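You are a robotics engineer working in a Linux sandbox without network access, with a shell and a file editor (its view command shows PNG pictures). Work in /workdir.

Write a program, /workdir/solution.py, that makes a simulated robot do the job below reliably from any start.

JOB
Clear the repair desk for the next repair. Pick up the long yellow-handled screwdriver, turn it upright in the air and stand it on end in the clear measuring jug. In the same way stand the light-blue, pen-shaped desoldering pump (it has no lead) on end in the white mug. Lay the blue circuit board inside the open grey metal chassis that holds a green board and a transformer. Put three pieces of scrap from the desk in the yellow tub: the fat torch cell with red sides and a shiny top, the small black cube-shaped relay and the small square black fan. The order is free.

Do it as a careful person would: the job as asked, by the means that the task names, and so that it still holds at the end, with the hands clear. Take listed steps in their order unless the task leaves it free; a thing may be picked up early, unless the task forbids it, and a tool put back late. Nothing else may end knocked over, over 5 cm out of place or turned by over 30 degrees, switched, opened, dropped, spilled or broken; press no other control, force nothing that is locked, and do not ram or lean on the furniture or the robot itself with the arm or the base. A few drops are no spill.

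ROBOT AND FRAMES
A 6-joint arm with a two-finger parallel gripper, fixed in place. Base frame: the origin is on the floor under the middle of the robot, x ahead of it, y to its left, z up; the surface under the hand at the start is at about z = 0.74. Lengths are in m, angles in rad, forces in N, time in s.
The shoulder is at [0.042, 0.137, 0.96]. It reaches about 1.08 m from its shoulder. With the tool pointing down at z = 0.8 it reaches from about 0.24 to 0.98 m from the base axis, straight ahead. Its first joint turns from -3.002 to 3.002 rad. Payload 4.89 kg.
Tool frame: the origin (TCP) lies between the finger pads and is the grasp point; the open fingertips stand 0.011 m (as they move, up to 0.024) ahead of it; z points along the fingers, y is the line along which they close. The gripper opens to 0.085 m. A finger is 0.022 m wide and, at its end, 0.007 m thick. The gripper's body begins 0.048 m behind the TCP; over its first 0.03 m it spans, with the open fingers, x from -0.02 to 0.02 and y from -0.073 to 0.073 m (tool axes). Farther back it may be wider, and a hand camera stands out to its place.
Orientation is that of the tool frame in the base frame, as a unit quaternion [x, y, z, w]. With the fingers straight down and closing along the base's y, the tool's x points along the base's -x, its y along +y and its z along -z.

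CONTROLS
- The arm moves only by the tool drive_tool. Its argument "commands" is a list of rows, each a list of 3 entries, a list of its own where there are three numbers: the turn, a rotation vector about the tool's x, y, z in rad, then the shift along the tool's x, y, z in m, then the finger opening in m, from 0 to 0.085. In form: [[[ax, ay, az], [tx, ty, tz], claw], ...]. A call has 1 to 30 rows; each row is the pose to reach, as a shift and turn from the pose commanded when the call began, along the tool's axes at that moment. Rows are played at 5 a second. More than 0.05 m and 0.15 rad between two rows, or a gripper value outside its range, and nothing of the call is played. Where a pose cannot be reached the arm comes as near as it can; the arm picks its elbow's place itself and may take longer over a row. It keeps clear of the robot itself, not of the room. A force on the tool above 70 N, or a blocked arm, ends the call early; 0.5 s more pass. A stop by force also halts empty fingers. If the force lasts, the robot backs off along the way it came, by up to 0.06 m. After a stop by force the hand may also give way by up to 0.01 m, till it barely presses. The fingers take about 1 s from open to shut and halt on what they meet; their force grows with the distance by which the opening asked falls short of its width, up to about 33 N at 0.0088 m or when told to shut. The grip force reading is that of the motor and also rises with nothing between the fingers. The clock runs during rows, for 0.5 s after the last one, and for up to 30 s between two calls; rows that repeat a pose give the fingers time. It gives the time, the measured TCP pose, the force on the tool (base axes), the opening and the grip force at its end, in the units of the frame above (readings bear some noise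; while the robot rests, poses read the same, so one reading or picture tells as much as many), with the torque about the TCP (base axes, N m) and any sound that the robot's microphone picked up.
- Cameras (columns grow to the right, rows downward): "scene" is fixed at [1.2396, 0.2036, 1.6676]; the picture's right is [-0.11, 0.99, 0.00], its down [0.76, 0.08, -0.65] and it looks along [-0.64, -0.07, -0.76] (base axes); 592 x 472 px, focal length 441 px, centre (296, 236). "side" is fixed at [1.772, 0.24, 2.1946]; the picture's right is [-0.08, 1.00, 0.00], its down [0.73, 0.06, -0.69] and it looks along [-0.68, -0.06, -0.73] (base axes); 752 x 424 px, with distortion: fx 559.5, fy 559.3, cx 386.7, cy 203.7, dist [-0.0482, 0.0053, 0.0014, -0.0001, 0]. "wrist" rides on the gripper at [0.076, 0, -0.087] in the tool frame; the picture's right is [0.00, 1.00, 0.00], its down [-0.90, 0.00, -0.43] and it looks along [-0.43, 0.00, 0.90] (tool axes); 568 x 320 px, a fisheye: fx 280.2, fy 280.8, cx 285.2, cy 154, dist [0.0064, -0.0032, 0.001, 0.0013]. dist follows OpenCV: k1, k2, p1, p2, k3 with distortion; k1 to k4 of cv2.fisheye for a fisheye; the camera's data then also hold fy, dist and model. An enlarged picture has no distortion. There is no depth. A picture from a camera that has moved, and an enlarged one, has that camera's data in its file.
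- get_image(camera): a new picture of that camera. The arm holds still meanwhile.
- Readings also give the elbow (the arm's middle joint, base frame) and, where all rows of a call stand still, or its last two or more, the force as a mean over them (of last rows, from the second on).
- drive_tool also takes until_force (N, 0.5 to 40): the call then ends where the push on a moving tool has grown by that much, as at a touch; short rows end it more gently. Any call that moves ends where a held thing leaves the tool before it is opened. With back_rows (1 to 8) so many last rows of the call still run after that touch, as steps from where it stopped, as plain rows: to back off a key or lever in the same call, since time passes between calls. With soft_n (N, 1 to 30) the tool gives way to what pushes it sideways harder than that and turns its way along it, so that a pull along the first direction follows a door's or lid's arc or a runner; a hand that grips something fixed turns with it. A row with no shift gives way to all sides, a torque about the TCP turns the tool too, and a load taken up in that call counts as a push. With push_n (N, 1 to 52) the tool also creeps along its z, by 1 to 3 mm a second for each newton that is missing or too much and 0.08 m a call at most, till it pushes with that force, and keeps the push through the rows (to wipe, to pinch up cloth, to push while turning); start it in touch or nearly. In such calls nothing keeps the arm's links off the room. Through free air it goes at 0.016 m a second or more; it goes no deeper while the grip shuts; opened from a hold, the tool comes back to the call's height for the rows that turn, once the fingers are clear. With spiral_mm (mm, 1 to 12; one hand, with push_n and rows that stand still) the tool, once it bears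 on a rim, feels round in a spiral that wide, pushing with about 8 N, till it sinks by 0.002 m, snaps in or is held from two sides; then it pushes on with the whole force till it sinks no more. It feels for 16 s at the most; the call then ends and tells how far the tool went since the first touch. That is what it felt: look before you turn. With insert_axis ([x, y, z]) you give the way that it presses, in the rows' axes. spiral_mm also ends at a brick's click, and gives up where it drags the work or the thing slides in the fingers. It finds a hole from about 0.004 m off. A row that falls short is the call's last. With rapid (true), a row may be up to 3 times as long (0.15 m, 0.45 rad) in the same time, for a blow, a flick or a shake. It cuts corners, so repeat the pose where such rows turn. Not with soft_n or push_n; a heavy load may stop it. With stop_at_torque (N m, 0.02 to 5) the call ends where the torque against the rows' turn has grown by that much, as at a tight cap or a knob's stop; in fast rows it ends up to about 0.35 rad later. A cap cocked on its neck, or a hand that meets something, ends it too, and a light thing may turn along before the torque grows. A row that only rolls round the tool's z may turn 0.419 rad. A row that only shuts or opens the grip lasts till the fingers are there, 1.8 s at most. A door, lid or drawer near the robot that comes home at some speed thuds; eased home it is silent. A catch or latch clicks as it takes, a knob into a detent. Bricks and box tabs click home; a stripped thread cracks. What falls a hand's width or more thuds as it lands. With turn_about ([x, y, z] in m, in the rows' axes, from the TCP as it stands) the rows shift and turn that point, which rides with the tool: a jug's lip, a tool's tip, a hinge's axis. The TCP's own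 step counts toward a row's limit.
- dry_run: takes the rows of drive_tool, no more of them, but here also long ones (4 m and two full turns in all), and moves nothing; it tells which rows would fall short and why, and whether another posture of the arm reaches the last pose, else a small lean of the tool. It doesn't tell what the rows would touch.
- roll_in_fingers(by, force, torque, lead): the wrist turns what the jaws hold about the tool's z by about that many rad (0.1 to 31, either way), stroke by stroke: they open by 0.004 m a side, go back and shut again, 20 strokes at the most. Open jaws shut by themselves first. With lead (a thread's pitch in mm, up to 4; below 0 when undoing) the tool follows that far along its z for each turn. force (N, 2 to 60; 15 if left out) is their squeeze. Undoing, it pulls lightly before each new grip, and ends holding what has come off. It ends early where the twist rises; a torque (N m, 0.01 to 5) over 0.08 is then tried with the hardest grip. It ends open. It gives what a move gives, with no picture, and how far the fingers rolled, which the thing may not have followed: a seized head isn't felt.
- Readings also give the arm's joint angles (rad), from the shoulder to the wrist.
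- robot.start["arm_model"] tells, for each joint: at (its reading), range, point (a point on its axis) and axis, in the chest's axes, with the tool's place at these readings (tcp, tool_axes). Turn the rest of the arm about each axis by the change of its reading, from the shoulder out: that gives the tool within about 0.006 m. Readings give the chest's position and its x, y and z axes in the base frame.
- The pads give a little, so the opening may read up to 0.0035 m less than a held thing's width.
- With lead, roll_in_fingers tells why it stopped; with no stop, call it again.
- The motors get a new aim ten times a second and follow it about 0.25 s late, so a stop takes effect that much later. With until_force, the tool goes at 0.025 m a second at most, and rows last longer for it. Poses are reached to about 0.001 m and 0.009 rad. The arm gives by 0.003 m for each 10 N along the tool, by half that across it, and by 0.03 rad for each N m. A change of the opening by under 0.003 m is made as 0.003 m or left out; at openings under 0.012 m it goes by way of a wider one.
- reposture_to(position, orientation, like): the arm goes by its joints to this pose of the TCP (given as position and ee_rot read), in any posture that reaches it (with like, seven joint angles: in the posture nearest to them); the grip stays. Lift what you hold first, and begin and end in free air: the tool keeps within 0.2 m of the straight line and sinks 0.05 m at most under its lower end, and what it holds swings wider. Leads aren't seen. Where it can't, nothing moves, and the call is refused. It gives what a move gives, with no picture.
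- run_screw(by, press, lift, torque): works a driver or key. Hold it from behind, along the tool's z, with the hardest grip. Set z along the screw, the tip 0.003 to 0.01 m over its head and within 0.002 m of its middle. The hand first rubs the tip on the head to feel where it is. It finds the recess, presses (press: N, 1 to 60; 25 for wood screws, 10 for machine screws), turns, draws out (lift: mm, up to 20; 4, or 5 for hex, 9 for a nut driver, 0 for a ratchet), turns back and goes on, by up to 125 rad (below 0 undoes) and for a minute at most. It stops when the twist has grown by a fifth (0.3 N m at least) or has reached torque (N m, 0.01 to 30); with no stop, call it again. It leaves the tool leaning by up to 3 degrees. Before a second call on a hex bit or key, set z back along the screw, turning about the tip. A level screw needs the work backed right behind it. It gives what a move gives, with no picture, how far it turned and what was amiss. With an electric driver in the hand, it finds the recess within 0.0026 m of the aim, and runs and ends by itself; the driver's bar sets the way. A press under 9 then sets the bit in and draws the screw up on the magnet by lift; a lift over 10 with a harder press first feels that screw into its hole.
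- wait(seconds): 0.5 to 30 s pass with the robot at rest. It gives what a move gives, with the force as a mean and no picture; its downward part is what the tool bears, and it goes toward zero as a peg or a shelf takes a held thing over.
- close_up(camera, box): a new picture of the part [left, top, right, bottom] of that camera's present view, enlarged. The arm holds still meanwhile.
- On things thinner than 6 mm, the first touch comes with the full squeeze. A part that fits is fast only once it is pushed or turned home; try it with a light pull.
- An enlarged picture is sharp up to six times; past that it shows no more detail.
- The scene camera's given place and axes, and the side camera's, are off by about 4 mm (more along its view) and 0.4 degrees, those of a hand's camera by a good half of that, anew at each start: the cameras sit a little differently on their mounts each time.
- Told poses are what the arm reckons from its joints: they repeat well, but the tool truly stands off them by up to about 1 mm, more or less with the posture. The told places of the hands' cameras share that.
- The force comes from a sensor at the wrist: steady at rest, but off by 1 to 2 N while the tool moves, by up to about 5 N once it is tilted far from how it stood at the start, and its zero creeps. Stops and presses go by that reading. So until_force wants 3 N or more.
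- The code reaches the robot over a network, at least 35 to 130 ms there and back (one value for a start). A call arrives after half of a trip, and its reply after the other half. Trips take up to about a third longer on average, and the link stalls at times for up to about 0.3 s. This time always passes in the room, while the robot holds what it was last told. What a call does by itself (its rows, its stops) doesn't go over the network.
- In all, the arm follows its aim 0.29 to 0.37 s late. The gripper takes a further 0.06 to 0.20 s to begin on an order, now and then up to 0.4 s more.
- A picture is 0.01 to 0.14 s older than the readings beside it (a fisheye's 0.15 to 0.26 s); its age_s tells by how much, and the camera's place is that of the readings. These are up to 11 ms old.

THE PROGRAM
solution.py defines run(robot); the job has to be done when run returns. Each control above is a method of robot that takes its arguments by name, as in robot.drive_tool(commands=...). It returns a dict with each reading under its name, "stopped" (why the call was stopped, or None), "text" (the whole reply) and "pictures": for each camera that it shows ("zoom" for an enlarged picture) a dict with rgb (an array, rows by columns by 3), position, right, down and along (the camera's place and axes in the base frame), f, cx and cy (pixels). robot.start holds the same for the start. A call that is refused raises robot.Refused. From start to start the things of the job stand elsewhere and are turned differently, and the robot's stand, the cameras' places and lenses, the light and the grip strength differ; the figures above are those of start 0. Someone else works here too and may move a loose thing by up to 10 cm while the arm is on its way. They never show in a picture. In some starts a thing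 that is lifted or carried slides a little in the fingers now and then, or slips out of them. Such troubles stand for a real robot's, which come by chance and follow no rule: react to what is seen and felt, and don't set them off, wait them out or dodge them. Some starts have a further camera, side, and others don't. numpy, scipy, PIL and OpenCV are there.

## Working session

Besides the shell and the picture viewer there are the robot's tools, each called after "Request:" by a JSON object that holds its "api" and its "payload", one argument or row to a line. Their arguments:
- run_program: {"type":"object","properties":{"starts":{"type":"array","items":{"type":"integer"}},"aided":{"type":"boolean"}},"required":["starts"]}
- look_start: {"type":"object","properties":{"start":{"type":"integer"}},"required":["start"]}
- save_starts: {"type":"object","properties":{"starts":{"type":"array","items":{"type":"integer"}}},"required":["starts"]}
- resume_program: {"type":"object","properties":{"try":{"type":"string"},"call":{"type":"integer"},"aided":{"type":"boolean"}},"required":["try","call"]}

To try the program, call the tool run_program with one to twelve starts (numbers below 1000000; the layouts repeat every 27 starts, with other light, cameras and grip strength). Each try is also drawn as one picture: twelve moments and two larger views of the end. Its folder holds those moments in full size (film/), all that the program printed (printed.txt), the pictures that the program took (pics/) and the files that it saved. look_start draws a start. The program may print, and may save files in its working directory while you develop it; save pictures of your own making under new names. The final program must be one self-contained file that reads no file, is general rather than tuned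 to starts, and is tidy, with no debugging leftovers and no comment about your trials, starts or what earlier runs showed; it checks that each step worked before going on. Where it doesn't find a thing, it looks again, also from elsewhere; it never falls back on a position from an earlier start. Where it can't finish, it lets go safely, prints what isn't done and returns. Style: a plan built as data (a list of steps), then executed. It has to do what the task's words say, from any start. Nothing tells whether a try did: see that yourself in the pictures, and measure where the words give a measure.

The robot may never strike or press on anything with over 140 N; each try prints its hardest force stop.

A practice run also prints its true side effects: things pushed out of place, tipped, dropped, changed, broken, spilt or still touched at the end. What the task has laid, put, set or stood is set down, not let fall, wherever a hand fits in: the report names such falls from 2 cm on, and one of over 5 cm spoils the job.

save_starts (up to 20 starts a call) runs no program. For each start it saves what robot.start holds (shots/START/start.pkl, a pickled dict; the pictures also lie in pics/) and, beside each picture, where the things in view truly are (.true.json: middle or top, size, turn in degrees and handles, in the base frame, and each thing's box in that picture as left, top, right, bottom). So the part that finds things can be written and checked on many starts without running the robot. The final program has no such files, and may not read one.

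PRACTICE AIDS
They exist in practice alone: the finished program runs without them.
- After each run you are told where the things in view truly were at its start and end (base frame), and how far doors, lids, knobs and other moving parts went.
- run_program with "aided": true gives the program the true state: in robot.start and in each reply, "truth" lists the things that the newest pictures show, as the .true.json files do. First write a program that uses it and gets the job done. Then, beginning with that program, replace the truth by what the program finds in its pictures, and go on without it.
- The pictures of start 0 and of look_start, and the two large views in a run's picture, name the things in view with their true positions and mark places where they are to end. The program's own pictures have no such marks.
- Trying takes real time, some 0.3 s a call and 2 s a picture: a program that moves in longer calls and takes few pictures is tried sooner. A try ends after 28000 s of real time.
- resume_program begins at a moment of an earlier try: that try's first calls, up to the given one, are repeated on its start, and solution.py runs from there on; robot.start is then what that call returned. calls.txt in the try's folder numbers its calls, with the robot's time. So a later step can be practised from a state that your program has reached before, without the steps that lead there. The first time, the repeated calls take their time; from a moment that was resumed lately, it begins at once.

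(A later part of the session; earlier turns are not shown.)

```bash
cd /workdir && ls && ls src && wc -l src/*
```

```text
common.py
cs.py
deskframe.py
feas.py
hull.py
mont.py
pics
runs
shots
solution.py
src
start0
summ.py
tmp.py
v
a_head.py
b_arm.py
c_solid.py
d_shapes.py
e_plan.py
f_hand.py
probe_lib.py
x_frames.py
x_probe.py
x_survey.py
   81 src/a_head.py
   95 src/b_arm.py
   72 src/c_solid.py
   83 src/d_shapes.py
  117 src/e_plan.py
   61 src/f_hand.py
   26 src/probe_lib.py
    1 src/x_frames.py
   50 src/x_probe.py
   36 src/x_survey.py
  622 total
```

```bash
cd /workdir && cat src/a_head.py src/b_arm.py src/c_solid.py
```

```text
"""Clear the repair desk: find each thing in the pictures, carry it clear of the room and set it down in its place."""
from dataclasses import dataclass, field

import cv2
import numpy as np
from scipy import ndimage
from scipy.spatial.transform import Rotation

DESK = 0.74
UP = np.array([0.0, 0.0, 1.0])
OPEN = 0.085


class Setback(Exception):
    """A step did not go as it should; it may be tried again."""


# ---------------------------------------------------------------- poses (4 x 4 matrices, or stacks of them)

def pose(position=(0, 0, 0), axes=np.eye(3)):
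    position, axes = np.asarray(position, float), np.asarray(axes, float)
    out = np.zeros(np.broadcast_shapes(position.shape[:-1], axes.shape[:-2]) + (4, 4))
    out[..., :3, :3], out[..., :3, 3], out[..., 3, 3] = axes, position, 1
    return out


def turn(axis, angle):
    """The pose that turns by angle about 'x', 'y' or 'z'."""
    vectors = np.multiply.outer(angle, np.eye(3)['xyz'.index(axis)])
    return pose(axes=Rotation.from_rotvec(vectors.reshape(-1, 3)).as_matrix().reshape(np.shape(angle) + (3, 3)))


def on_desk(x, y, yaw=0.0, height=0.0):
    return pose(np.stack(np.broadcast_arrays(x, y, DESK + height), -1)) @ turn('z', yaw)


def inverse(frame):
    back = np.swapaxes(frame[..., :3, :3], -1, -2)
    return pose(-(back @ frame[..., :3, 3:])[..., 0], back)


def rotated(frame, vectors):
    return np.asarray(vectors, float) @ np.swapaxes(frame[..., :3, :3], -1, -2)


def placed(frame, points):
    origin = frame[..., :3, 3]
    return rotated(frame, points) + (origin if np.ndim(points) == 1 else origin[..., None, :])


def length(vectors):
    return np.sqrt(np.einsum('...i,...i', vectors, vectors))


def unit(vectors):
    vectors = np.asarray(vectors, float)
    return vectors / np.maximum(length(vectors), 1e-9)[..., None]


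def turn_vector(frame):
    return Rotation.from_matrix(frame[..., :3, :3]).as_rotvec()


def straight(start, end, step=0.01, angle=0.05):
    """Poses on the straight way from start (left out) to end."""
    change = inverse(start) @ end
    vector = turn_vector(change)
    count = int(max(1, np.ceil(length(change[:3, 3]) / step), np.ceil(length(vector) / angle)))
    share = np.arange(1, count + 1)[:, None] / count
    return start @ pose(share * change[:3, 3], Rotation.from_rotvec(share * vector).as_matrix())


def combinations(*choices):
    """Every combination of the choices, one flat array for each."""
    return [axis.ravel() for axis in np.meshgrid(*choices, indexing='ij')]


def round_angles(count):
    return np.arange(count) * 2 * np.pi / count


# ---------------------------------------------------------------- the arm's geometry

SHOULDER = np.array([0.06, 0.0, 0.96])
UPPER_ARM, FOREARM, SIDE_STEP, WRIST_LINK, TOOL = 0.425, 0.392, 0.134, 0.1, 0.242
JOINT_LOW = np.array([-2.9, -1.5, 0.12, -1.08, -2.85, -3.0])
JOINT_HIGH = np.array([2.9, 1.85, 2.78, 4.7, 2.85, 3.0])
CAMERA = pose([0.076, 0, -0.087], np.array([[0, 1, 0], [-0.9026, 0, -0.4304], [-0.4304, 0, 0.9026]]).T)


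def arm_plane(base_angle):
    c, s = np.cos(base_angle), np.sin(base_angle)
    return np.stack([c, s, 0 * c], -1), np.stack([-s, c, 0 * c], -1)


def skeleton(joints):
    """The tool's pose, the elbow, the wrist, the wrist link's direction and the side of the arm's plane."""
    ahead, side = arm_plane(joints[..., 0])
    lift, bend, pitch, swing, roll = (joints[..., k, None] for k in range(1, 6))
    elbow = SHOULDER + UPPER_ARM * (np.sin(lift) * ahead + np.cos(lift) * UP)
    wrist = elbow + FOREARM * (np.sin(lift + bend) * ahead + np.cos(lift + bend) * UP)
    link = np.cos(lift + bend - pitch) * ahead - np.sin(lift + bend - pitch) * UP
    z = np.sin(swing) * np.cross(side, link) + np.cos(swing) * side
    x = -np.cos(roll) * link - np.sin(roll) * np.cross(z, link)
    tool = pose(wrist + SIDE_STEP * side + WRIST_LINK * link + TOOL * z, np.stack([x, np.cross(z, x), z], -1))
    return tool, elbow, wrist, link, side


def tool_pose(joints):
    return skeleton(joints)[0]


def joints_for(tool, flip=1):
    """Joint angles that give the tool's pose, with the wrist link outward (flip 1) or inward; NaN where none do."""
    x, z = tool[..., :3, 0], tool[..., :3, 2]
    centre = tool[..., :3, 3] - TOOL * z - SHOULDER
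    with np.errstate(invalid='ignore', divide='ignore'):
        base = np.arctan2(centre[..., 1], centre[..., 0]) - np.arcsin(SIDE_STEP / length(centre[..., :2]))
        ahead, side = arm_plane(base)
        swing = flip * np.arccos((z * side).sum(-1))
        link = np.cross(z, side) / np.sin(swing)[..., None]
        roll = np.arctan2(-(x * np.cross(z, link)).sum(-1), -(x * link).sum(-1))
        wrist = centre - WRIST_LINK * link
        out, high = (wrist * ahead).sum(-1), wrist[..., 2]
        bend = np.arccos((out ** 2 + high ** 2 - UPPER_ARM ** 2 - FOREARM ** 2) / (2 * UPPER_ARM * FOREARM))
        lift = np.arctan2(out, high) - np.arctan2(FOREARM * np.sin(bend), UPPER_ARM + FOREARM * np.cos(bend))
        pitch = (lift + bend - np.arctan2(-link[..., 2], (link * ahead).sum(-1)) + 1.3) % (2 * np.pi) - 1.3
        joints = np.stack([base, lift, bend, pitch, swing, roll], -1)
        allowed = np.all((joints > JOINT_LOW) & (joints < JOINT_HIGH), -1) & (np.abs(swing) > 0.3)
    return np.where(allowed[..., None], joints, np.nan)


def finger_swing(width):
    return np.arcsin((width / 2 - 0.0055) / 0.0575)


def fingertip(width):
    """How far the fingertips stand ahead of the TCP at this opening."""
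    return 0.0575 * np.cos(finger_swing(width)) - 0.033


def beads(start, end, radius, count):
    """A row of spheres (x, y, z, radius); the last axis but one runs along the row."""
    centres = np.moveaxis(np.linspace(start, end, count), 0, -2)
    return np.concatenate([centres, np.full(centres.shape[:-1] + (1,), radius)], -1)


def hand_spheres(width):
    """The gripper with its finger links and its camera, in the tool's frame."""
    swing, tip, pad = finger_swing(width), fingertip(width), width / 2
    knuckle = (0.0306 + 0.0317 * np.cos(0.58 - swing), -0.0835 + 0.0317 * np.sin(0.58 - swing))
    parts = []
    for x in (-1, 0, 1):
        parts += [beads((0.0075 * x, pad + 0.0035, tip - 0.0035), (0.0075 * x, pad + 0.0035, tip - 0.032), 0.004, 5),
                  beads((0.008 * x, pad + 0.0257, tip - 0.051), (0.008 * x, *knuckle), 0.0065, 7)]
    for x in (-1, 1):
        parts += [beads((0.012 * x, pad + 0.009, tip - 0.045), (0.012 * x, 0.0132, -0.07), 0.008, 4),
                  beads((0.016 * x, 0.016, -0.078), (0.016 * x, 0.016, -0.095), 0.021, 2)]
    parts += [beads((0, pad + 0.007, tip - 0.013), (0, pad + 0.007, tip - 0.035), 0.007, 3),
              beads((0.082, 0.007, -0.098), (0.088, 0.007, -0.11), 0.019, 2)]
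    half = np.concatenate(parts)
    return np.concatenate([half, half * (1, -1, 1, 1), beads((0, 0, -0.115), (0, 0, -0.265), 0.043, 7),
                           beads((0.05, 0, -0.125), (0.065, 0, -0.118), 0.011, 2)])


def link_spheres(joints):
    """Spheres round the upper arm (the first 12), the forearm (the next 12) and the wrist."""
    _, elbow, wrist, link, side = skeleton(joints)
    bend = wrist + SIDE_STEP * side
    return np.concatenate([beads(SHOULDER + 0.138 * side, elbow + 0.138 * side, 0.06, 10),
                           beads(elbow + 0.07 * side, elbow + 0.01 * side, 0.06, 2),
                           beads(elbow + 0.007 * side, wrist + 0.007 * side, 0.046, 12),
                           beads(wrist - 0.015 * side, bend, 0.043, 6),
                           beads(bend - 0.022 * link, bend + 0.075 * link, 0.043, 4)], -2)


# ---------------------------------------------------------------- solids

@dataclass
class Part:
    """A box, cylinder or cone about its own z: half sizes at its foot and top, with rounded corners."""
    foot: tuple
    span: tuple
    colour: str = None
    top: tuple = None
    rounding: float = 0.0
    wall: float = 0.0
    frame: np.ndarray = field(default_factory=pose)
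    lid: str = None
    weight: float = 1.0

    def __post_init__(self):
        self.foot = np.broadcast_to(self.foot, 2).astype(float)
        self.top = self.foot if self.top is None else np.broadcast_to(self.top, 2).astype(float)

    def distance(self, points):
        """Distance from points, given in the frame of the thing that this is part of."""
        local = placed(inverse(self.frame), points)
        height, (low, high) = local[..., 2], self.span
        half = self.foot + np.clip((height - low) / (high - low), 0, 1)[..., None] * (self.top - self.foot)
        corner = self.rounding * half.min(-1)
        beyond = np.abs(local[..., :2]) - half + corner[..., None]
        across = corner_distance(beyond[..., 0], beyond[..., 1]) - corner
        along = np.maximum(low - height, height - high)
        if not self.wall:
            return corner_distance(across, along)
        return corner_distance(np.abs(across + self.wall / 2) - self.wall / 2, along)

    def outline(self):
        """The corner points round the foot and round the top."""
        quarter, share = combinations(np.arange(4), (np.arange(5) + 0.5) / 5 if self.rounding else [0.5])
        angle = (quarter + share) * np.pi / 2
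        way = np.stack([np.cos(angle), np.sin(angle)], -1)
        rings = []
        for half, height in zip((self.foot, self.top), self.span):
            corner = self.rounding * half.min()
            rings.append(placed(self.frame, np.c_[np.sign(way) * (half - corner) + corner * way, 0 * angle + height]))
        return rings

    def samples(self):
        """Edge samples (point, run, the normals of both faces, sharp) and face samples (point, area, colour)."""
        foot, top = self.outline()
        up = self.frame[:3, 2]
        next_foot, next_top = np.roll(foot, -1, 0), np.roll(top, -1, 0)
        areas = np.cross(next_top - foot, top - next_foot) / 2
        edges, faces = [], []
        for k, side in enumerate(unit(areas)):
            for a, b, other, sharp in ((top[k], next_top[k], up, True), (foot[k], next_foot[k], -up, True),
                                       (foot[k], top[k], unit(areas[k - 1]), not self.rounding)):
                count = int(np.clip(np.sqrt(length(b - a) / 0.002), 1, 10))
                edges += [(a + (b - a) * (n + 0.5) / count, self.weight * (b - a) / count, side, other, sharp)
                          for n in range(count)]
            steps = (0.12, 0.5, 0.88)
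            for across in steps if length(next_top[k] - top[k]) > 0.015 else (0.5,):
                low, high = foot[k] + across * (next_foot[k] - foot[k]), top[k] + across * (next_top[k] - top[k])
                share = self.weight / 3 / (3 if length(next_top[k] - top[k]) > 0.015 else 1)
                wedge = np.cross(top[k] - top.mean(0), next_top[k] - top.mean(0)) / 2
                for step in steps:
                    faces += [(low + step * (high - low), share * areas[k], self.colour or ''),
                              (top.mean(0) + 0.9 * np.sqrt(step) * (high - top.mean(0)), share * wedge,
                               self.lid or self.colour or '')]
        return edges, faces


def corner_distance(a, b):
    return np.hypot(np.maximum(a, 0), np.maximum(b, 0)) + np.minimum(np.maximum(a, b), 0)
```

```bash
cd /workdir && cat src/d_shapes.py src/e_plan.py src/f_hand.py src/x_survey.py
```

```text
class Shape:
    """A thing as a set of parts, the first of them its main body, with sample points on its edges and faces."""

    def __init__(self, *parts, symmetry=1, clear=False):
        self.parts, self.symmetry, self.clear = parts, symmetry, clear
        self.corners = np.concatenate([np.concatenate(part.outline()) for part in parts])
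        self.middle = (self.corners.min(0) + self.corners.max(0)) / 2
        self.half = np.ptp(self.corners, axis=0) / 2
        self.radius = length(self.half)
        edges, faces = zip(*(part.samples() for part in parts if part.weight))
        self.edges = [np.array(column) for column in zip(*sum(edges, []))]
        self.faces = [np.array(column) for column in zip(*sum(faces, []))]


def at(x, y, z=0.0):
    return pose((x, y, z))


def lying(height):
    """The frame of a round part that lies along x."""
    return at(0, 0, height) @ turn('y', np.pi / 2)


SHAPES = {
    'lamp': Shape(
        Part(0.0665, (0.245, 0.275), 'yellow', top=0.062, rounding=1),
        Part(0.062, (0.275, 0.305), 'yellow', top=0.05, rounding=1),
        Part(0.05, (0.305, 0.33), 'yellow', top=0.032, rounding=1),
        Part(0.032, (0.33, 0.395), 'yellow', top=0.027, rounding=1),
        Part(0.012, (0.395, 0.43), rounding=1, weight=0), symmetry=0),
    'steam cleaner': Shape(
        Part((0.11, 0.07), (0, 0.24), 'slate', top=(0.092, 0.055), rounding=1),
        Part((0.092, 0.055), (0.24, 0.335), 'slate', top=(0.05, 0.03), rounding=1), symmetry=2),
    'cabinet': Shape(
        Part((0.075, 0.2), (0, 0.28), 'wood'), symmetry=2),
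    'tub': Shape(
        Part((0.062, 0.047), (0, 0.08), 'yellow', top=(0.065, 0.05), rounding=0.22, wall=0.003),
        Part((0.06, 0.045), (0, 0.003), weight=0), symmetry=2),
    'chassis': Shape(
        Part((0.065, 0.06), (0.008, 0.01), lid='green', frame=at(-0.05, -0.018)),
        Part((0.0015, 0.1), (0, 0.047), 'slate', frame=at(-0.1285, 0)),
        Part((0.0015, 0.1), (0, 0.047), 'slate', frame=at(0.1285, 0)),
        Part((0.127, 0.003), (0, 0.047), 'slate', frame=at(0, 0.096)),
        Part((0.035, 0.0145), (0.004, 0.064), 'slate', frame=at(0.074, 0.032)),
        Part((0.024, 0.031), (0.012, 0.052), frame=at(0.073, 0.031), weight=0),
        Part((0.049, 0.02), (0, 0.008), frame=at(0.074, 0.032), weight=0),
        Part((0.05, 0.035), (0.01, 0.024), frame=at(-0.053, -0.017), weight=0),
        Part((0.128, 0.097), (0, 0.003), weight=0.3),
        *[Part(0.0045, (0, 0.04), 'slate', frame=at(x, -0.094)) for x in (-0.11, -0.06, 0.018, 0.097)]),
    'mug': Shape(
        Part(0.038, (0, 0.095), top=0.039, rounding=1, wall=0.004),
        Part(0.035, (0.094, 0.095), rounding=1, wall=0.0001, weight=0.5),
        Part(0.036, (0, 0.007), rounding=1, weight=0),
        Part((0.03, 0.034), (-0.007, 0.007), rounding=1, wall=0.007, frame=at(0.047, 0, 0.05) @ turn('x', np.pi / 2))),
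    'jug': Shape(
        Part(0.047, (0, 0.145), top=0.059, rounding=1, wall=0.003),
        Part(0.045, (0, 0.004), rounding=1),
        Part((0.006, 0.011), (0.026, 0.135), frame=at(0.094, 0)),
        Part((0.02, 0.011), (0.125, 0.138), frame=at(0.077, 0)),
        Part((0.002, 0.004), (0.11, 0.145), top=(0.008, 0.02), frame=at(-0.063, 0), weight=0), clear=True),
    'board': Shape(
        Part((0.0408, 0.0345), (0, 0.002), 'blue'),
        Part((0.036, 0.022), (0.002, 0.015), frame=at(-0.002, 0.003), weight=0), symmetry=2),
    'fan': Shape(
        Part(0.0297, (0, 0.02), 'black', rounding=1),
        Part(0.009, (0.018, 0.0195), lid='white', rounding=1, weight=3),
        *[Part(0.0045, (0, 0.02), 'black', frame=at(x, y)) for x in (-0.0255, 0.0255) for y in (-0.0255, 0.0255)],
        symmetry=4),
    'relay': Shape(
        Part((0.0145, 0.011), (0, 0.024), 'black'),
        Part((0.022, 0.002), (0.002, 0.004), weight=0), symmetry=2),
    'cell': Shape(
        Part(0.0165, (0, 0.06), 'red', lid='white', rounding=1), symmetry=0),
    'screwdriver': Shape(
        Part(0.0113, (-0.101, -0.01), 'yellow', rounding=1, frame=lying(0.0105)),
        Part(0.003, (-0.01, 0.101), rounding=1, frame=lying(0.0105))),
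    'pump': Shape(
        Part(0.0095, (-0.06, 0.06), 'cyan', rounding=1, frame=lying(0.0095)),
        Part(0.005, (-0.09, -0.06), 'black', rounding=1, frame=lying(0.0095)),
        Part(0.003, (0.06, 0.09), 'white', rounding=1, frame=lying(0.0095))),
}


# ---------------------------------------------------------------- keeping clear

FAR = 0.06
STAND = [Part((0.145, 0.175), (0.7, 0.8), frame=pose((0.015, -0.045, 0))),
         Part(0.07, (0.8, 1.03), rounding=1, frame=pose((0.06, 0, 0)))]
MAST = Part(0.035, (0.8, 2.5), rounding=1, frame=pose((-0.09, -0.17, 0)))


class Room:
    """What is known of the desk: where each thing stands, and the low clutter between them."""

    def __init__(self):
        self.where = {}
        self.clutter = None

    def distance(self, points, radii=0.0, without=()):
        """Distance from spheres to the nearest thing or clutter, up to FAR."""
        radii = np.broadcast_to(radii, points.shape[:-1]).ravel()
        flat = points.reshape(-1, 3)
        gaps = np.full(len(flat), FAR)
        for name, frame in self.where.items():
            if name in without:
                continue
            shape = SHAPES[name]
            local = placed(inverse(frame), flat)
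            near = np.flatnonzero(np.all(np.abs(local - shape.middle) < shape.half + (radii + gaps)[:, None], 1))
            for part in shape.parts if len(near) else ():
                gaps[near] = np.minimum(gaps[near], part.distance(local[near]) - radii[near])
        if self.clutter is not None and 'clutter' not in without:
            gaps = np.minimum(gaps, self.clutter.distance(flat) - radii)
        return gaps.reshape(points.shape[:-1])

    def clearance(self, joints, hand, without=(), on_purpose=False):
        """The least gap for each posture; on_purpose lets the fingers and their load come down to the desk."""
        joints = np.atleast_2d(joints)
        least = np.full(len(joints), -1.0)
        valid = ~np.isnan(joints[:, 0])
        if valid.any():
            body = body_spheres(joints[valid], hand)
            centres, radii = body[..., :3], body[..., 3]
            gaps = np.minimum(self.distance(centres, radii, without), MAST.distance(centres) - radii)
            over_desk = np.where(on_purpose & (radii < 0.015), FAR, centres[..., 2] - radii - DESK)
            least[valid] = np.minimum(np.minimum(gaps, over_desk).min(1), own_clearance(body, len(hand)))
        return least


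def body_spheres(joints, hand):
    """The arm's spheres followed by those of the hand, in the base frame."""
    centres = placed(tool_pose(joints), hand[:, :3])
    radii = np.broadcast_to(hand[:, 3:], centres.shape[:-1] + (1,))
    return np.concatenate([link_spheres(joints), np.concatenate([centres, radii], -1)], -2)


def own_clearance(body, hand_count):
    """The least gap from the hand and wrist to the robot's stand, upper arm and forearm."""
    def between(a, b):
        squares = (a[..., :3] ** 2).sum(-1)[:, :, None] + (b[..., :3] ** 2).sum(-1)[:, None]
        spans = np.sqrt(np.maximum(squares - 2 * a[..., :3] @ np.swapaxes(b[..., :3], 1, 2), 0))
        return (spans - a[:, :, None, 3] - b[:, None, :, 3]).min((1, 2))

    outer, hand = body[:, 24::2], body[:, -hand_count::2]
    gaps = [(part.distance(outer[..., :3]) - outer[..., 3]).min(1) - 0.015 for part in STAND]
    return np.min(gaps + [between(outer, body[:, :10]) - 0.015, between(hand, body[:, 12:24])], 0)


def joint_line(start, end, step=0.012):
    """Postures from start (left out) to end, about step apart at the hand."""
    return np.linspace(start, end, int(np.ceil(joint_span(start, end) / step)) + 2)[1:]


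def joint_span(start, end):
    return length((end - start) * (0.8, 0.8, 0.55, 0.3, 0.3, 0.15))


def find_route(room, start, goal, hand, rng):
    """Postures from start to goal whose straight joint-space links keep well clear, or None."""
    ends = np.array([start, goal])
    at_ends = room.clearance(ends, hand)

    def free_part(a, b, margin):
        line = joint_line(a, b)
        eased = np.minimum(0.8 * at_ends, at_ends - 0.002) + 0.06 * joint_span(ends, line[:, None])
        clear = room.clearance(line, hand) > np.minimum(margin, eased.min(1))
        return (line, True) if clear.all() else (line[:max(0, np.argmin(clear) - 1)], False)

    def wander(node):
        tool = tool_pose(node)
        shift = rng.normal(0, 0.06, 3) + rng.uniform(0, 0.2) * UP - rng.uniform(0, 0.2) * tool[:3, 2]
        twist = Rotation.from_rotvec(rng.normal(0, rng.choice([0.1, 0.3]), 3)).as_matrix()
        return joints_for(pose(shift) @ tool @ pose(axes=twist))

    def grow(margin, tries):
        trees = [[[start]], [[goal]]]
        for k in range(tries):
            tree, other = trees[k % 2], trees[1 - k % 2]
            branch = tree[rng.integers(len(tree))]
            target = wander(branch[-1]) if rng.random() < 0.75 else other[rng.integers(len(other))][-1]
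            line = [] if np.isnan(target[0]) else free_part(branch[-1], target, margin)[0]
            if len(line) > 1:
                tree.append(branch + [line[-1]])
                nearest = min(other, key=lambda b: joint_span(b[-1], line[-1]) * rng.uniform(0.5, 1))
                if free_part(line[-1], nearest[-1], margin)[1]:
                    return (tree[-1] + nearest[::-1])[::1 - 2 * (k % 2)]
        return None

    for margin, tries in ((0.035, 120), (0.02, 200), (0.008, 300)):
        route = [start, goal] if free_part(start, goal, margin)[1] else grow(margin, tries)
        if route:
            short = [0]
            while short[-1] < len(route) - 1:
                here = short[-1]
                short.append(next((k for k in range(len(route) - 1, here + 1, -1)
                                   if free_part(route[here], route[k], margin)[1]), here + 1))
            return [route[k] for k in short]
    return None


# ---------------------------------------------------------------- driving the robot

class Hand:
    """The robot's controls, in terms of poses in the base frame."""

    def __init__(self, robot):
        self.robot, self.reading = robot, robot.start
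        self.aim, self.order = self.measured, OPEN

    @property
    def measured(self):
        return pose(self.reading['position'], Rotation.from_quat(self.reading['ee_rot']).as_matrix())

    @property
    def joints(self):
        return np.delete(self.reading['joint angles'], 2)

    @property
    def width(self):
        return self.reading['grip_width']

    def drive(self, poses, **options):
        """Play the poses as rows; returns why the robot stopped early, or None."""
        poses = np.asarray(poses)
        for batch in np.array_split(poses, -(-len(poses) // 30)):
            change = inverse(self.aim) @ batch
            rows = [[vector.tolist(), shift.tolist(), float(self.order)]
                    for vector, shift in zip(turn_vector(change), change[:, :3, 3])]
            self.reading = self.robot.drive_tool(commands=rows, **options)
            self.aim = batch[-1]
            if self.reading['stopped'] or length(self.aim[:3, 3] - self.measured[:3, 3]) > 0.012:
                self.aim = self.measured
                return self.reading['stopped'] or 'the arm fell short'
        return None

    def follow(self, route):
        """Go through the postures of a route, slowing down at each of them."""
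        poses = []
        for start, end in zip(route, route[1:]):
            line = tool_pose(np.linspace(start, end, 200))
            change = inverse(line[:-1]) @ line[1:]
            rows = np.cumsum(np.maximum(length(change[:, :3, 3]) / 0.042, length(turn_vector(change)) / 0.13))
            pace = np.clip(np.sqrt(0.5 * np.minimum(rows, rows[-1] - rows)), 0.2, 1)
            clock = np.cumsum(np.diff(rows, prepend=0) / pace)
            shares = np.interp(np.linspace(0, clock[-1], int(clock[-1]) + 2)[1:], clock, np.linspace(0, 1, 200)[1:])
            poses += list(tool_pose(start + shares[:, None] * (end - start)))
        return self.drive(poses + poses[-1:])

    def glide(self, target, step=0.015, **options):
        """Go straight to the target."""
        return self.drive(list(straight(self.aim, target, step, 0.08)) + [target], **options)

    def grip(self, width):
        self.order = float(np.clip(width, 0, OPEN))
        return self.drive([self.aim] * 2)

    def picture(self, camera, box):
        shot = self.robot.close_up(camera=camera, box=[int(v) for v in box])['pictures']['zoom']
        return shot


class View:
    def __init__(self, shot):
        self.rgb = shot['rgb']
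        self.frame = pose(shot['position'], np.stack([shot['right'], shot['down'], shot['along']], -1))
        self.focus, self.centre = shot['f'], np.array([shot['cx'], shot['cy']])
    def pixels(self, points):
        local = placed(inverse(self.frame), points)
        return self.centre + self.focus * local[..., :2] / np.maximum(local[..., 2:], 1e-3)

def desk_points(view):
    """Points, 2 cm apart, of the part of the desk that lies within reach."""
    x, y = np.meshgrid(*[np.arange(-1.1, 1.2, 0.02)] * 2, indexing='ij')
    points = np.stack([x, y, 0 * x + DESK], -1)
    at = view.pixels(points).astype(np.float32)
    red, _, blue = np.moveaxis(cv2.remap(cv2.blur(view.rgb, (5, 5)), at[..., 0], at[..., 1], cv2.INTER_LINEAR), -1, 0)
    near = length(points[..., :2] - SHOULDER[:2]) < 1.08
    patches, _ = ndimage.label(ndimage.binary_opening(near & (blue > 0.92 * red) & (blue > 85), np.ones((2, 2))))
    largest = np.argwhere(patches == 1 + np.bincount(patches.ravel())[1:].argmax())
    hull = cv2.fillConvexPoly(np.zeros(x.shape, np.uint8), cv2.convexHull(largest[:, ::-1].astype(np.int32)), 1)
    return points[near & (hull > 0)]

def survey_postures(desk, count=10):
    ring, heading = combinations(np.arange(3), np.radians(np.arange(-130, 131, 10)))
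    reach, tilt = np.array([0.45, 0.56, 0.66])[ring], np.array([-0.35, -0.15, 0.05])[ring]
    tools = pose(SHOULDER) @ turn('z', heading) @ pose(np.outer(reach, (1, 0, 0)) + 0.29 * UP) @ turn('y', np.pi - tilt)
    joints = joints_for(tools)
    free = Room().clearance(joints, hand_spheres(OPEN)) > 0.02
    local = placed(inverse(tools @ CAMERA), desk)
    across, down = local[..., 0] / local[..., 2], local[..., 1] / local[..., 2]
    seen = (local[..., 2] > 0) & (np.abs(across) < 0.55) & (down > -0.7) & (down < 0.15)
    wanted, chosen = 1 / (1 + (length(desk - desk.mean(0)) / 0.45) ** 4), []
    while len(chosen) < count and free.any():
        chosen.append(np.argmax((seen @ wanted + 1) * free))
        wanted[seen[chosen[-1]]] *= 0.5
        free &= length(tools[:, :3, 3] - tools[chosen[-1], :3, 3]) > 0.14
    return joints[sorted(chosen, key=lambda k: heading[k])]
```

```bash
cd /workdir && cat common.py summ.py mont.py src/x_probe.py; ls runs runs/006_start1 runs/006_start1/pics | head -80
```

```text
import json,glob,pickle,cv2
import numpy as np
from summ import truth
REF={'pliers':([0.457,0.174],-90),'remote tester':([0.645,0.175],-115),'stubby screwdriver':([0.54,0.15],-80),'open-backed remote':([0.52,0.34],-152),'ring choke':([0.4215,-0.2585],94),'speaker driver':([0.555,-0.297],-129),'thick copper wire spool':([0.473,-0.367],-41)}
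def frame(s):
    T={}
    for k in range(s%27,200,27):
        try: T.update(truth(k))
        except: pass
    for n,(p,y) in REF.items():
        if n in T:
            a=np.radians(round((T[n]['yaw']-y)/45)*45); R=np.array([[np.cos(a),-np.sin(a),0],[np.sin(a),np.cos(a),0],[0,0,1]])
            t=np.array(T[n]['centre'][:2]+[0])-R@np.array(p+[0])
            o=np.round(R.T@t/0.05)*0.05
            return R,R@o
def start(s): return pickle.load(open(f'shots/{s}/start.pkl','rb'))
def proj(p,X):
    d=np.asarray(X,float)-p['position']; x,y,z=d@p['right'],d@p['down'],d@p['along']
    z=np.maximum(z,1e-3); x=x/z;y=y/z
    m=p.get('model')
    if m=='fisheye':
        r=np.hypot(x,y)+1e-9; t=np.arctan(r); k=p['dist']; s=t*(1+k[0]*t**2+k[1]*t**4+k[2]*t**6+k[3]*t**8)/r; x=x*s;y=y*s
    elif m=='radial':
        k=p['dist']; r2=np.minimum(x*x+y*y,2); s=1+k[0]*r2+k[1]*r2**2
        x,y=x*s+2*k[2]*x*y+k[3]*(r2+2*x*x),y*s+k[2]*(r2+2*y*y)+2*k[3]*x*y
    return np.stack([p['f']*x+p['cx'],p.get('fy',p['f'])*y+p['cy']],-1)
def loadpic(f):
    p=json.load(open(f[:-4]+'.json')); p={k:(np.array(v) if isinstance(v,list) else v) for k,v in p.items()}; p['rgb']=cv2.imread(f)[...,::-1].copy(); return p
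def plane(p,O,U,V,ur,vr,res,grid=0.01):
    u=np.arange(*ur,res); v=np.arange(*vr,res)
    X=np.array(O)+u[None,:,None]*np.array(U)+v[:,None,None]*np.array(V); uv=proj(p,X).astype(np.float32)
    im=cv2.remap(p['rgb'][...,::-1].copy(),uv[...,0],uv[...,1],cv2.INTER_CUBIC)
    if grid:
        o=im.copy()
        for k in range(int(np.ceil(ur[0]/grid)),int(ur[1]/grid)+1):
            x=int(round((k*grid-ur[0])/res)); cv2.line(o,(x,0),(x,len(v)),(0,0,255) if k%5==0 else (255,255,0),1)
        for k in range(int(np.ceil(vr[0]/grid)),int(vr[1]/grid)+1):
            y=int(round((k*grid-vr[0])/res)); cv2.line(o,(0,y),(len(u),y),(0,0,255) if k%5==0 else (255,255,0),1)
        im=cv2.addWeighted(im,0.65,o,0.35,0); cv2.circle(im,(int(-ur[0]/res),int(-vr[0]/res)),4,(0,255,0),1)
    return im
import json,glob,sys,pickle
import numpy as np
def truth(s):
    T={}
    for c in ['scene','side','wrist']:
        try: d=json.load(open(f'shots/{s}/pics/000_{c}.true.json'))
        except: continue
        for t in d['things']: T.setdefault(t['name'],t)
    return T
if __name__=='__main__':
  S=sorted(int(x.split('/')[1]) for x in glob.glob('shots/*'))
  names=set()
  for s in S: names|=set(truth(s))
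  print(names)
  for n in ["red torch cell","flat cell tub","blunt flat screwdriver","jug","desoldering pump","test mug","circuit board","open receiver chassis","relay","salvaged fan"]:
    print(n)
    for s in S:
        t=truth(s).get(n)
        if t: print('  ',s,t.get('centre',t.get('top')),t['size'],t['yaw'],t.get('tilt'),t.get('foot_top_z'),t.get('handles',''))
        else: print('  ',s,None)
  for s in S:
    d=pickle.load(open(f'shots/{s}/start.pkl','rb'))
    print(s,d['position'],d['chest position'],[(c,p['position'].round(2).tolist(),p['f'],p['rgb'].shape[:2]) for c,p in d['pictures'].items()])
import cv2,numpy as np,sys,os
def mont(ims,out,cols=3,w=500,labels=None):
    L=[]
    for k,i in enumerate(ims):
        lab=labels[k] if labels else (os.path.basename(i)[:8] if isinstance(i,str) else '')
        if isinstance(i,str): i=cv2.imread(i)
        i=cv2.resize(i,(w,int(round(w*i.shape[0]/i.shape[1]))),interpolation=cv2.INTER_AREA if i.shape[1]>w else cv2.INTER_CUBIC)
        cv2.putText(i,lab,(3,14),0,0.45,(0,0,0),3); cv2.putText(i,lab,(3,14),0,0.45,(0,255,255),1); L.append(i)
    rows=[]
    for k in range(0,len(L),cols):
        r=L[k:k+cols]; h=max(i.shape[0] for i in r)
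        r=[np.pad(i,((0,h-i.shape[0]),(0,0),(0,0))) for i in r]+[np.zeros((h,w,3),np.uint8)]*(cols-len(r))
        rows.append(np.hstack(r))
    cv2.imwrite(out,np.vstack(rows))
if __name__=='__main__': mont(sys.argv[3:],'/workdir/v/a.png',int(sys.argv[1]),int(sys.argv[2]))
import json
class Shape:
    def __init__(s,parts):
        s.parts=parts
        C=np.concatenate([placed(p.frame,[[a*max(p.foot[0],p.top[0]),b*max(p.foot[1],p.top[1]),z] for a in(-1,1) for b in(-1,1) for z in p.span]) for p in parts])
        s.middle=(C.min(0)+C.max(0))/2; s.half=np.ptp(C,axis=0)/2
SHAPES={'fixed':Shape([Part(.072,(.24,.43),top=.035,rounding=1,frame=pose((.648,-.285,0))),Part((.075,.112),(0,.335),top=(.045,.08),rounding=1,frame=pose((.865,-.325,0))),Part((.075,.5),(0,.3),frame=pose((.925,.73,0))),Part((.4,.9),(0,.08),frame=pose((.6,.3,0))),Part((.03,.16),(.2,.42),frame=pose((.7,-.45,0))@turn('z',.35))]),'jug':Shape([Part(.1,(0,.145),rounding=1)])}
FR=FRAMES
def run(robot):
    hand=Hand(robot); room=Room(); rng=np.random.default_rng(0); T={}
    def note(r):
        for t in r.get('truth',[]):
            if t['name'] not in T or 'top' in t: T[t['name']]=t
    note(robot.start)
    c=T['salvaged fan']['centre']; key=min(FR,key=lambda f:np.hypot(f[0]-c[0],f[1]-c[1])+np.hypot(*(np.array(f[5:7])-T['red torch cell']['centre'][:2])))
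    room.where['fixed']=on_desk(*key[2:5]); a=key[4]
    meta=[]
    def shoot(tag,cam,box):
        r=robot.close_up(camera=cam,box=[int(v) for v in box]); note(r); meta.append(dict(tag=tag,cam=cam,joints=hand.joints.tolist(),width=hand.width,truth=r['truth']))
    up=hand.aim.copy(); up[2,3]=1.25; hand.glide(up,0.04)
    H=hand_spheres(OPEN)
    def go(q):
        r=find_route(room,hand.joints,q,H,rng)
        if r is None: print('no route'); return False
        why=hand.follow(r)
        if why: print(why,hand.reading['text'][-400:])
        return True
    Q=survey_postures(desk_points(View(robot.start['pictures']['scene'])))
    if abs(Q[-1,0]-hand.joints[0])<abs(Q[0,0]-hand.joints[0]): Q=Q[::-1]
    for q in Q:
        go(q); shoot('survey','wrist',[135,0,435,240])
    for b in [[0,60,320,316],[272,60,592,316],[0,216,320,472],[272,216,592,472]]: shoot('tile','scene',b)
    P=lambda n:np.array(T[n].get('centre',T[n].get('top')))
    room.where['jug']=on_desk(*P('jug')[:2])
    for n,size,dz,cnt in LIST:
      used=[]
      if n not in T: continue
      for rep in range(cnt):
        X=P(n)+[0,0,dz]; N=1500
        el=rng.uniform(0,1.1,N); dist=rng.uniform(0.2,0.4,N)+size
        C=pose(X)@turn('z',rng.uniform(-np.pi,np.pi,N))@turn('y',np.pi-el)@pose(np.outer(-dist,UP))@turn('z',rng.uniform(-np.pi,np.pi,N))@turn('x',-0.17)
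        G=C@inverse(CAMERA); q=joints_for(G); ok=room.clearance(q,H)>0.036
        ray=X+(C[:,None,:3,3]-X)*np.linspace(0.1,1,20)[None,:,None]
        ok&=np.where(ray[...,2]>0.88,room.distance(ray,0,('jug',)),1).min(1)>0.03
        cost=0.4*joint_span(q,hand.joints)+2*np.abs(el-[0.1,0.9,0.9,0.6][rep])+sum(2*np.maximum(0,C[:,:3,2]@u-0.4) for u in used)
        cost[~ok]=np.inf; b=np.argmin(cost)
        if not ok[b] or not go(q[b]): continue
        used.append(C[b,:3,2]); h=min(105,max(28,280*size/dist[b]))
        shoot(n,'wrist',[285-h,106-h,285+h,106+h])
    json.dump(meta,open('meta.json','w'))
runs:
003_start0
004_start3
005_start25
006_start1
006_start10
006_start18
006_start20
006_start21
006_start23
006_start4
006_start6

runs/006_start1:
calls.txt
film
film.png
meta.json
pics
printed.txt
solution.py

runs/006_start1/pics:
000_scene.json
000_scene.png
000_side.json
000_side.png
000_wrist.json
000_wrist.png
003_zoom.json
003_zoom.png
006_zoom.json
006_zoom.png
008_zoom.json
008_zoom.png
011_zoom.json
011_zoom.png
013_zoom.json
013_zoom.png
016_zoom.json
016_zoom.png
018_zoom.json
018_zoom.png
021_zoom.json
021_zoom.png
023_zoom.json
023_zoom.png
026_zoom.json
026_zoom.png
027_zoom.json
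027_zoom.png
028_zoom.json
028_zoom.png
029_zoom.json
029_zoom.png
030_zoom.json
030_zoom.png
033_zoom.json
033_zoom.png
035_zoom.json
035_zoom.png
038_zoom.json
038_zoom.png
```

View /workdir/start0/pics/000_scene.png

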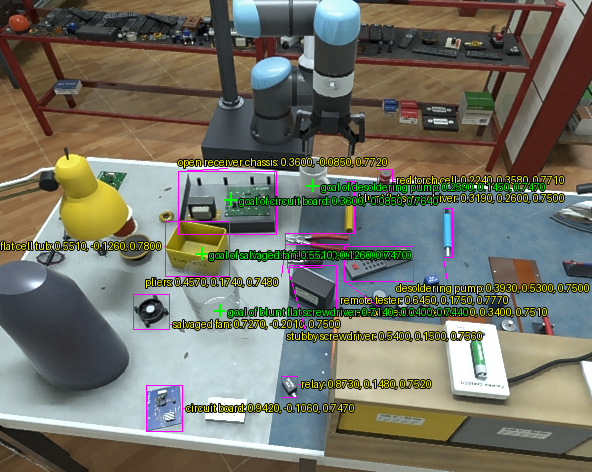

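```bash
cd /workdir && python3 mont.py 5 380 $(ls runs/006_start1/pics/*zoom.png | head -20) && python3 -c "
import json
m=json.load(open('runs/006_start1/meta.json'));print([x['tag'] for x in m])
m=json.load(open('runs/005_start25/meta.json'));print([x['tag'] for x in m])
print(open('runs/006_start1/pics/003_zoom.json').read())"
```

```text
['survey', 'survey', 'survey', 'survey', 'survey', 'survey', 'survey', 'survey', 'survey', 'survey', 'tile', 'tile', 'tile', 'tile', 'circuit board', 'relay', 'jug']
['survey', 'survey', 'survey', 'tile', 'tile', 'tile', 'tile', 'survey', 'survey', 'survey', 'circuit board', 'circuit board', 'circuit board', 'salvaged fan', 'salvaged fan', 'relay', 'relay', 'relay', 'flat cell tub', 'flat cell tub', 'flat cell tub', 'jug', 'jug', 'jug', 'open receiver chassis', 'open receiver chassis', 'open receiver chassis', 'test mug', 'test mug', 'test mug', 'blunt flat screwdriver', 'blunt flat screwdriver', 'desoldering pump', 'desoldering pump', 'red torch cell', 'red torch cell']
{"position": [0.5274, -0.1698, 1.3474], "right": [0.3419, 0.9398, 0.0005], "down": [0.8998, -0.3275, 0.2885], "along": [0.2713, -0.0983, -0.9575], "f": 424.2, "cx": 284.3, "cy": 354.8, "age_s": 0.178}
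```

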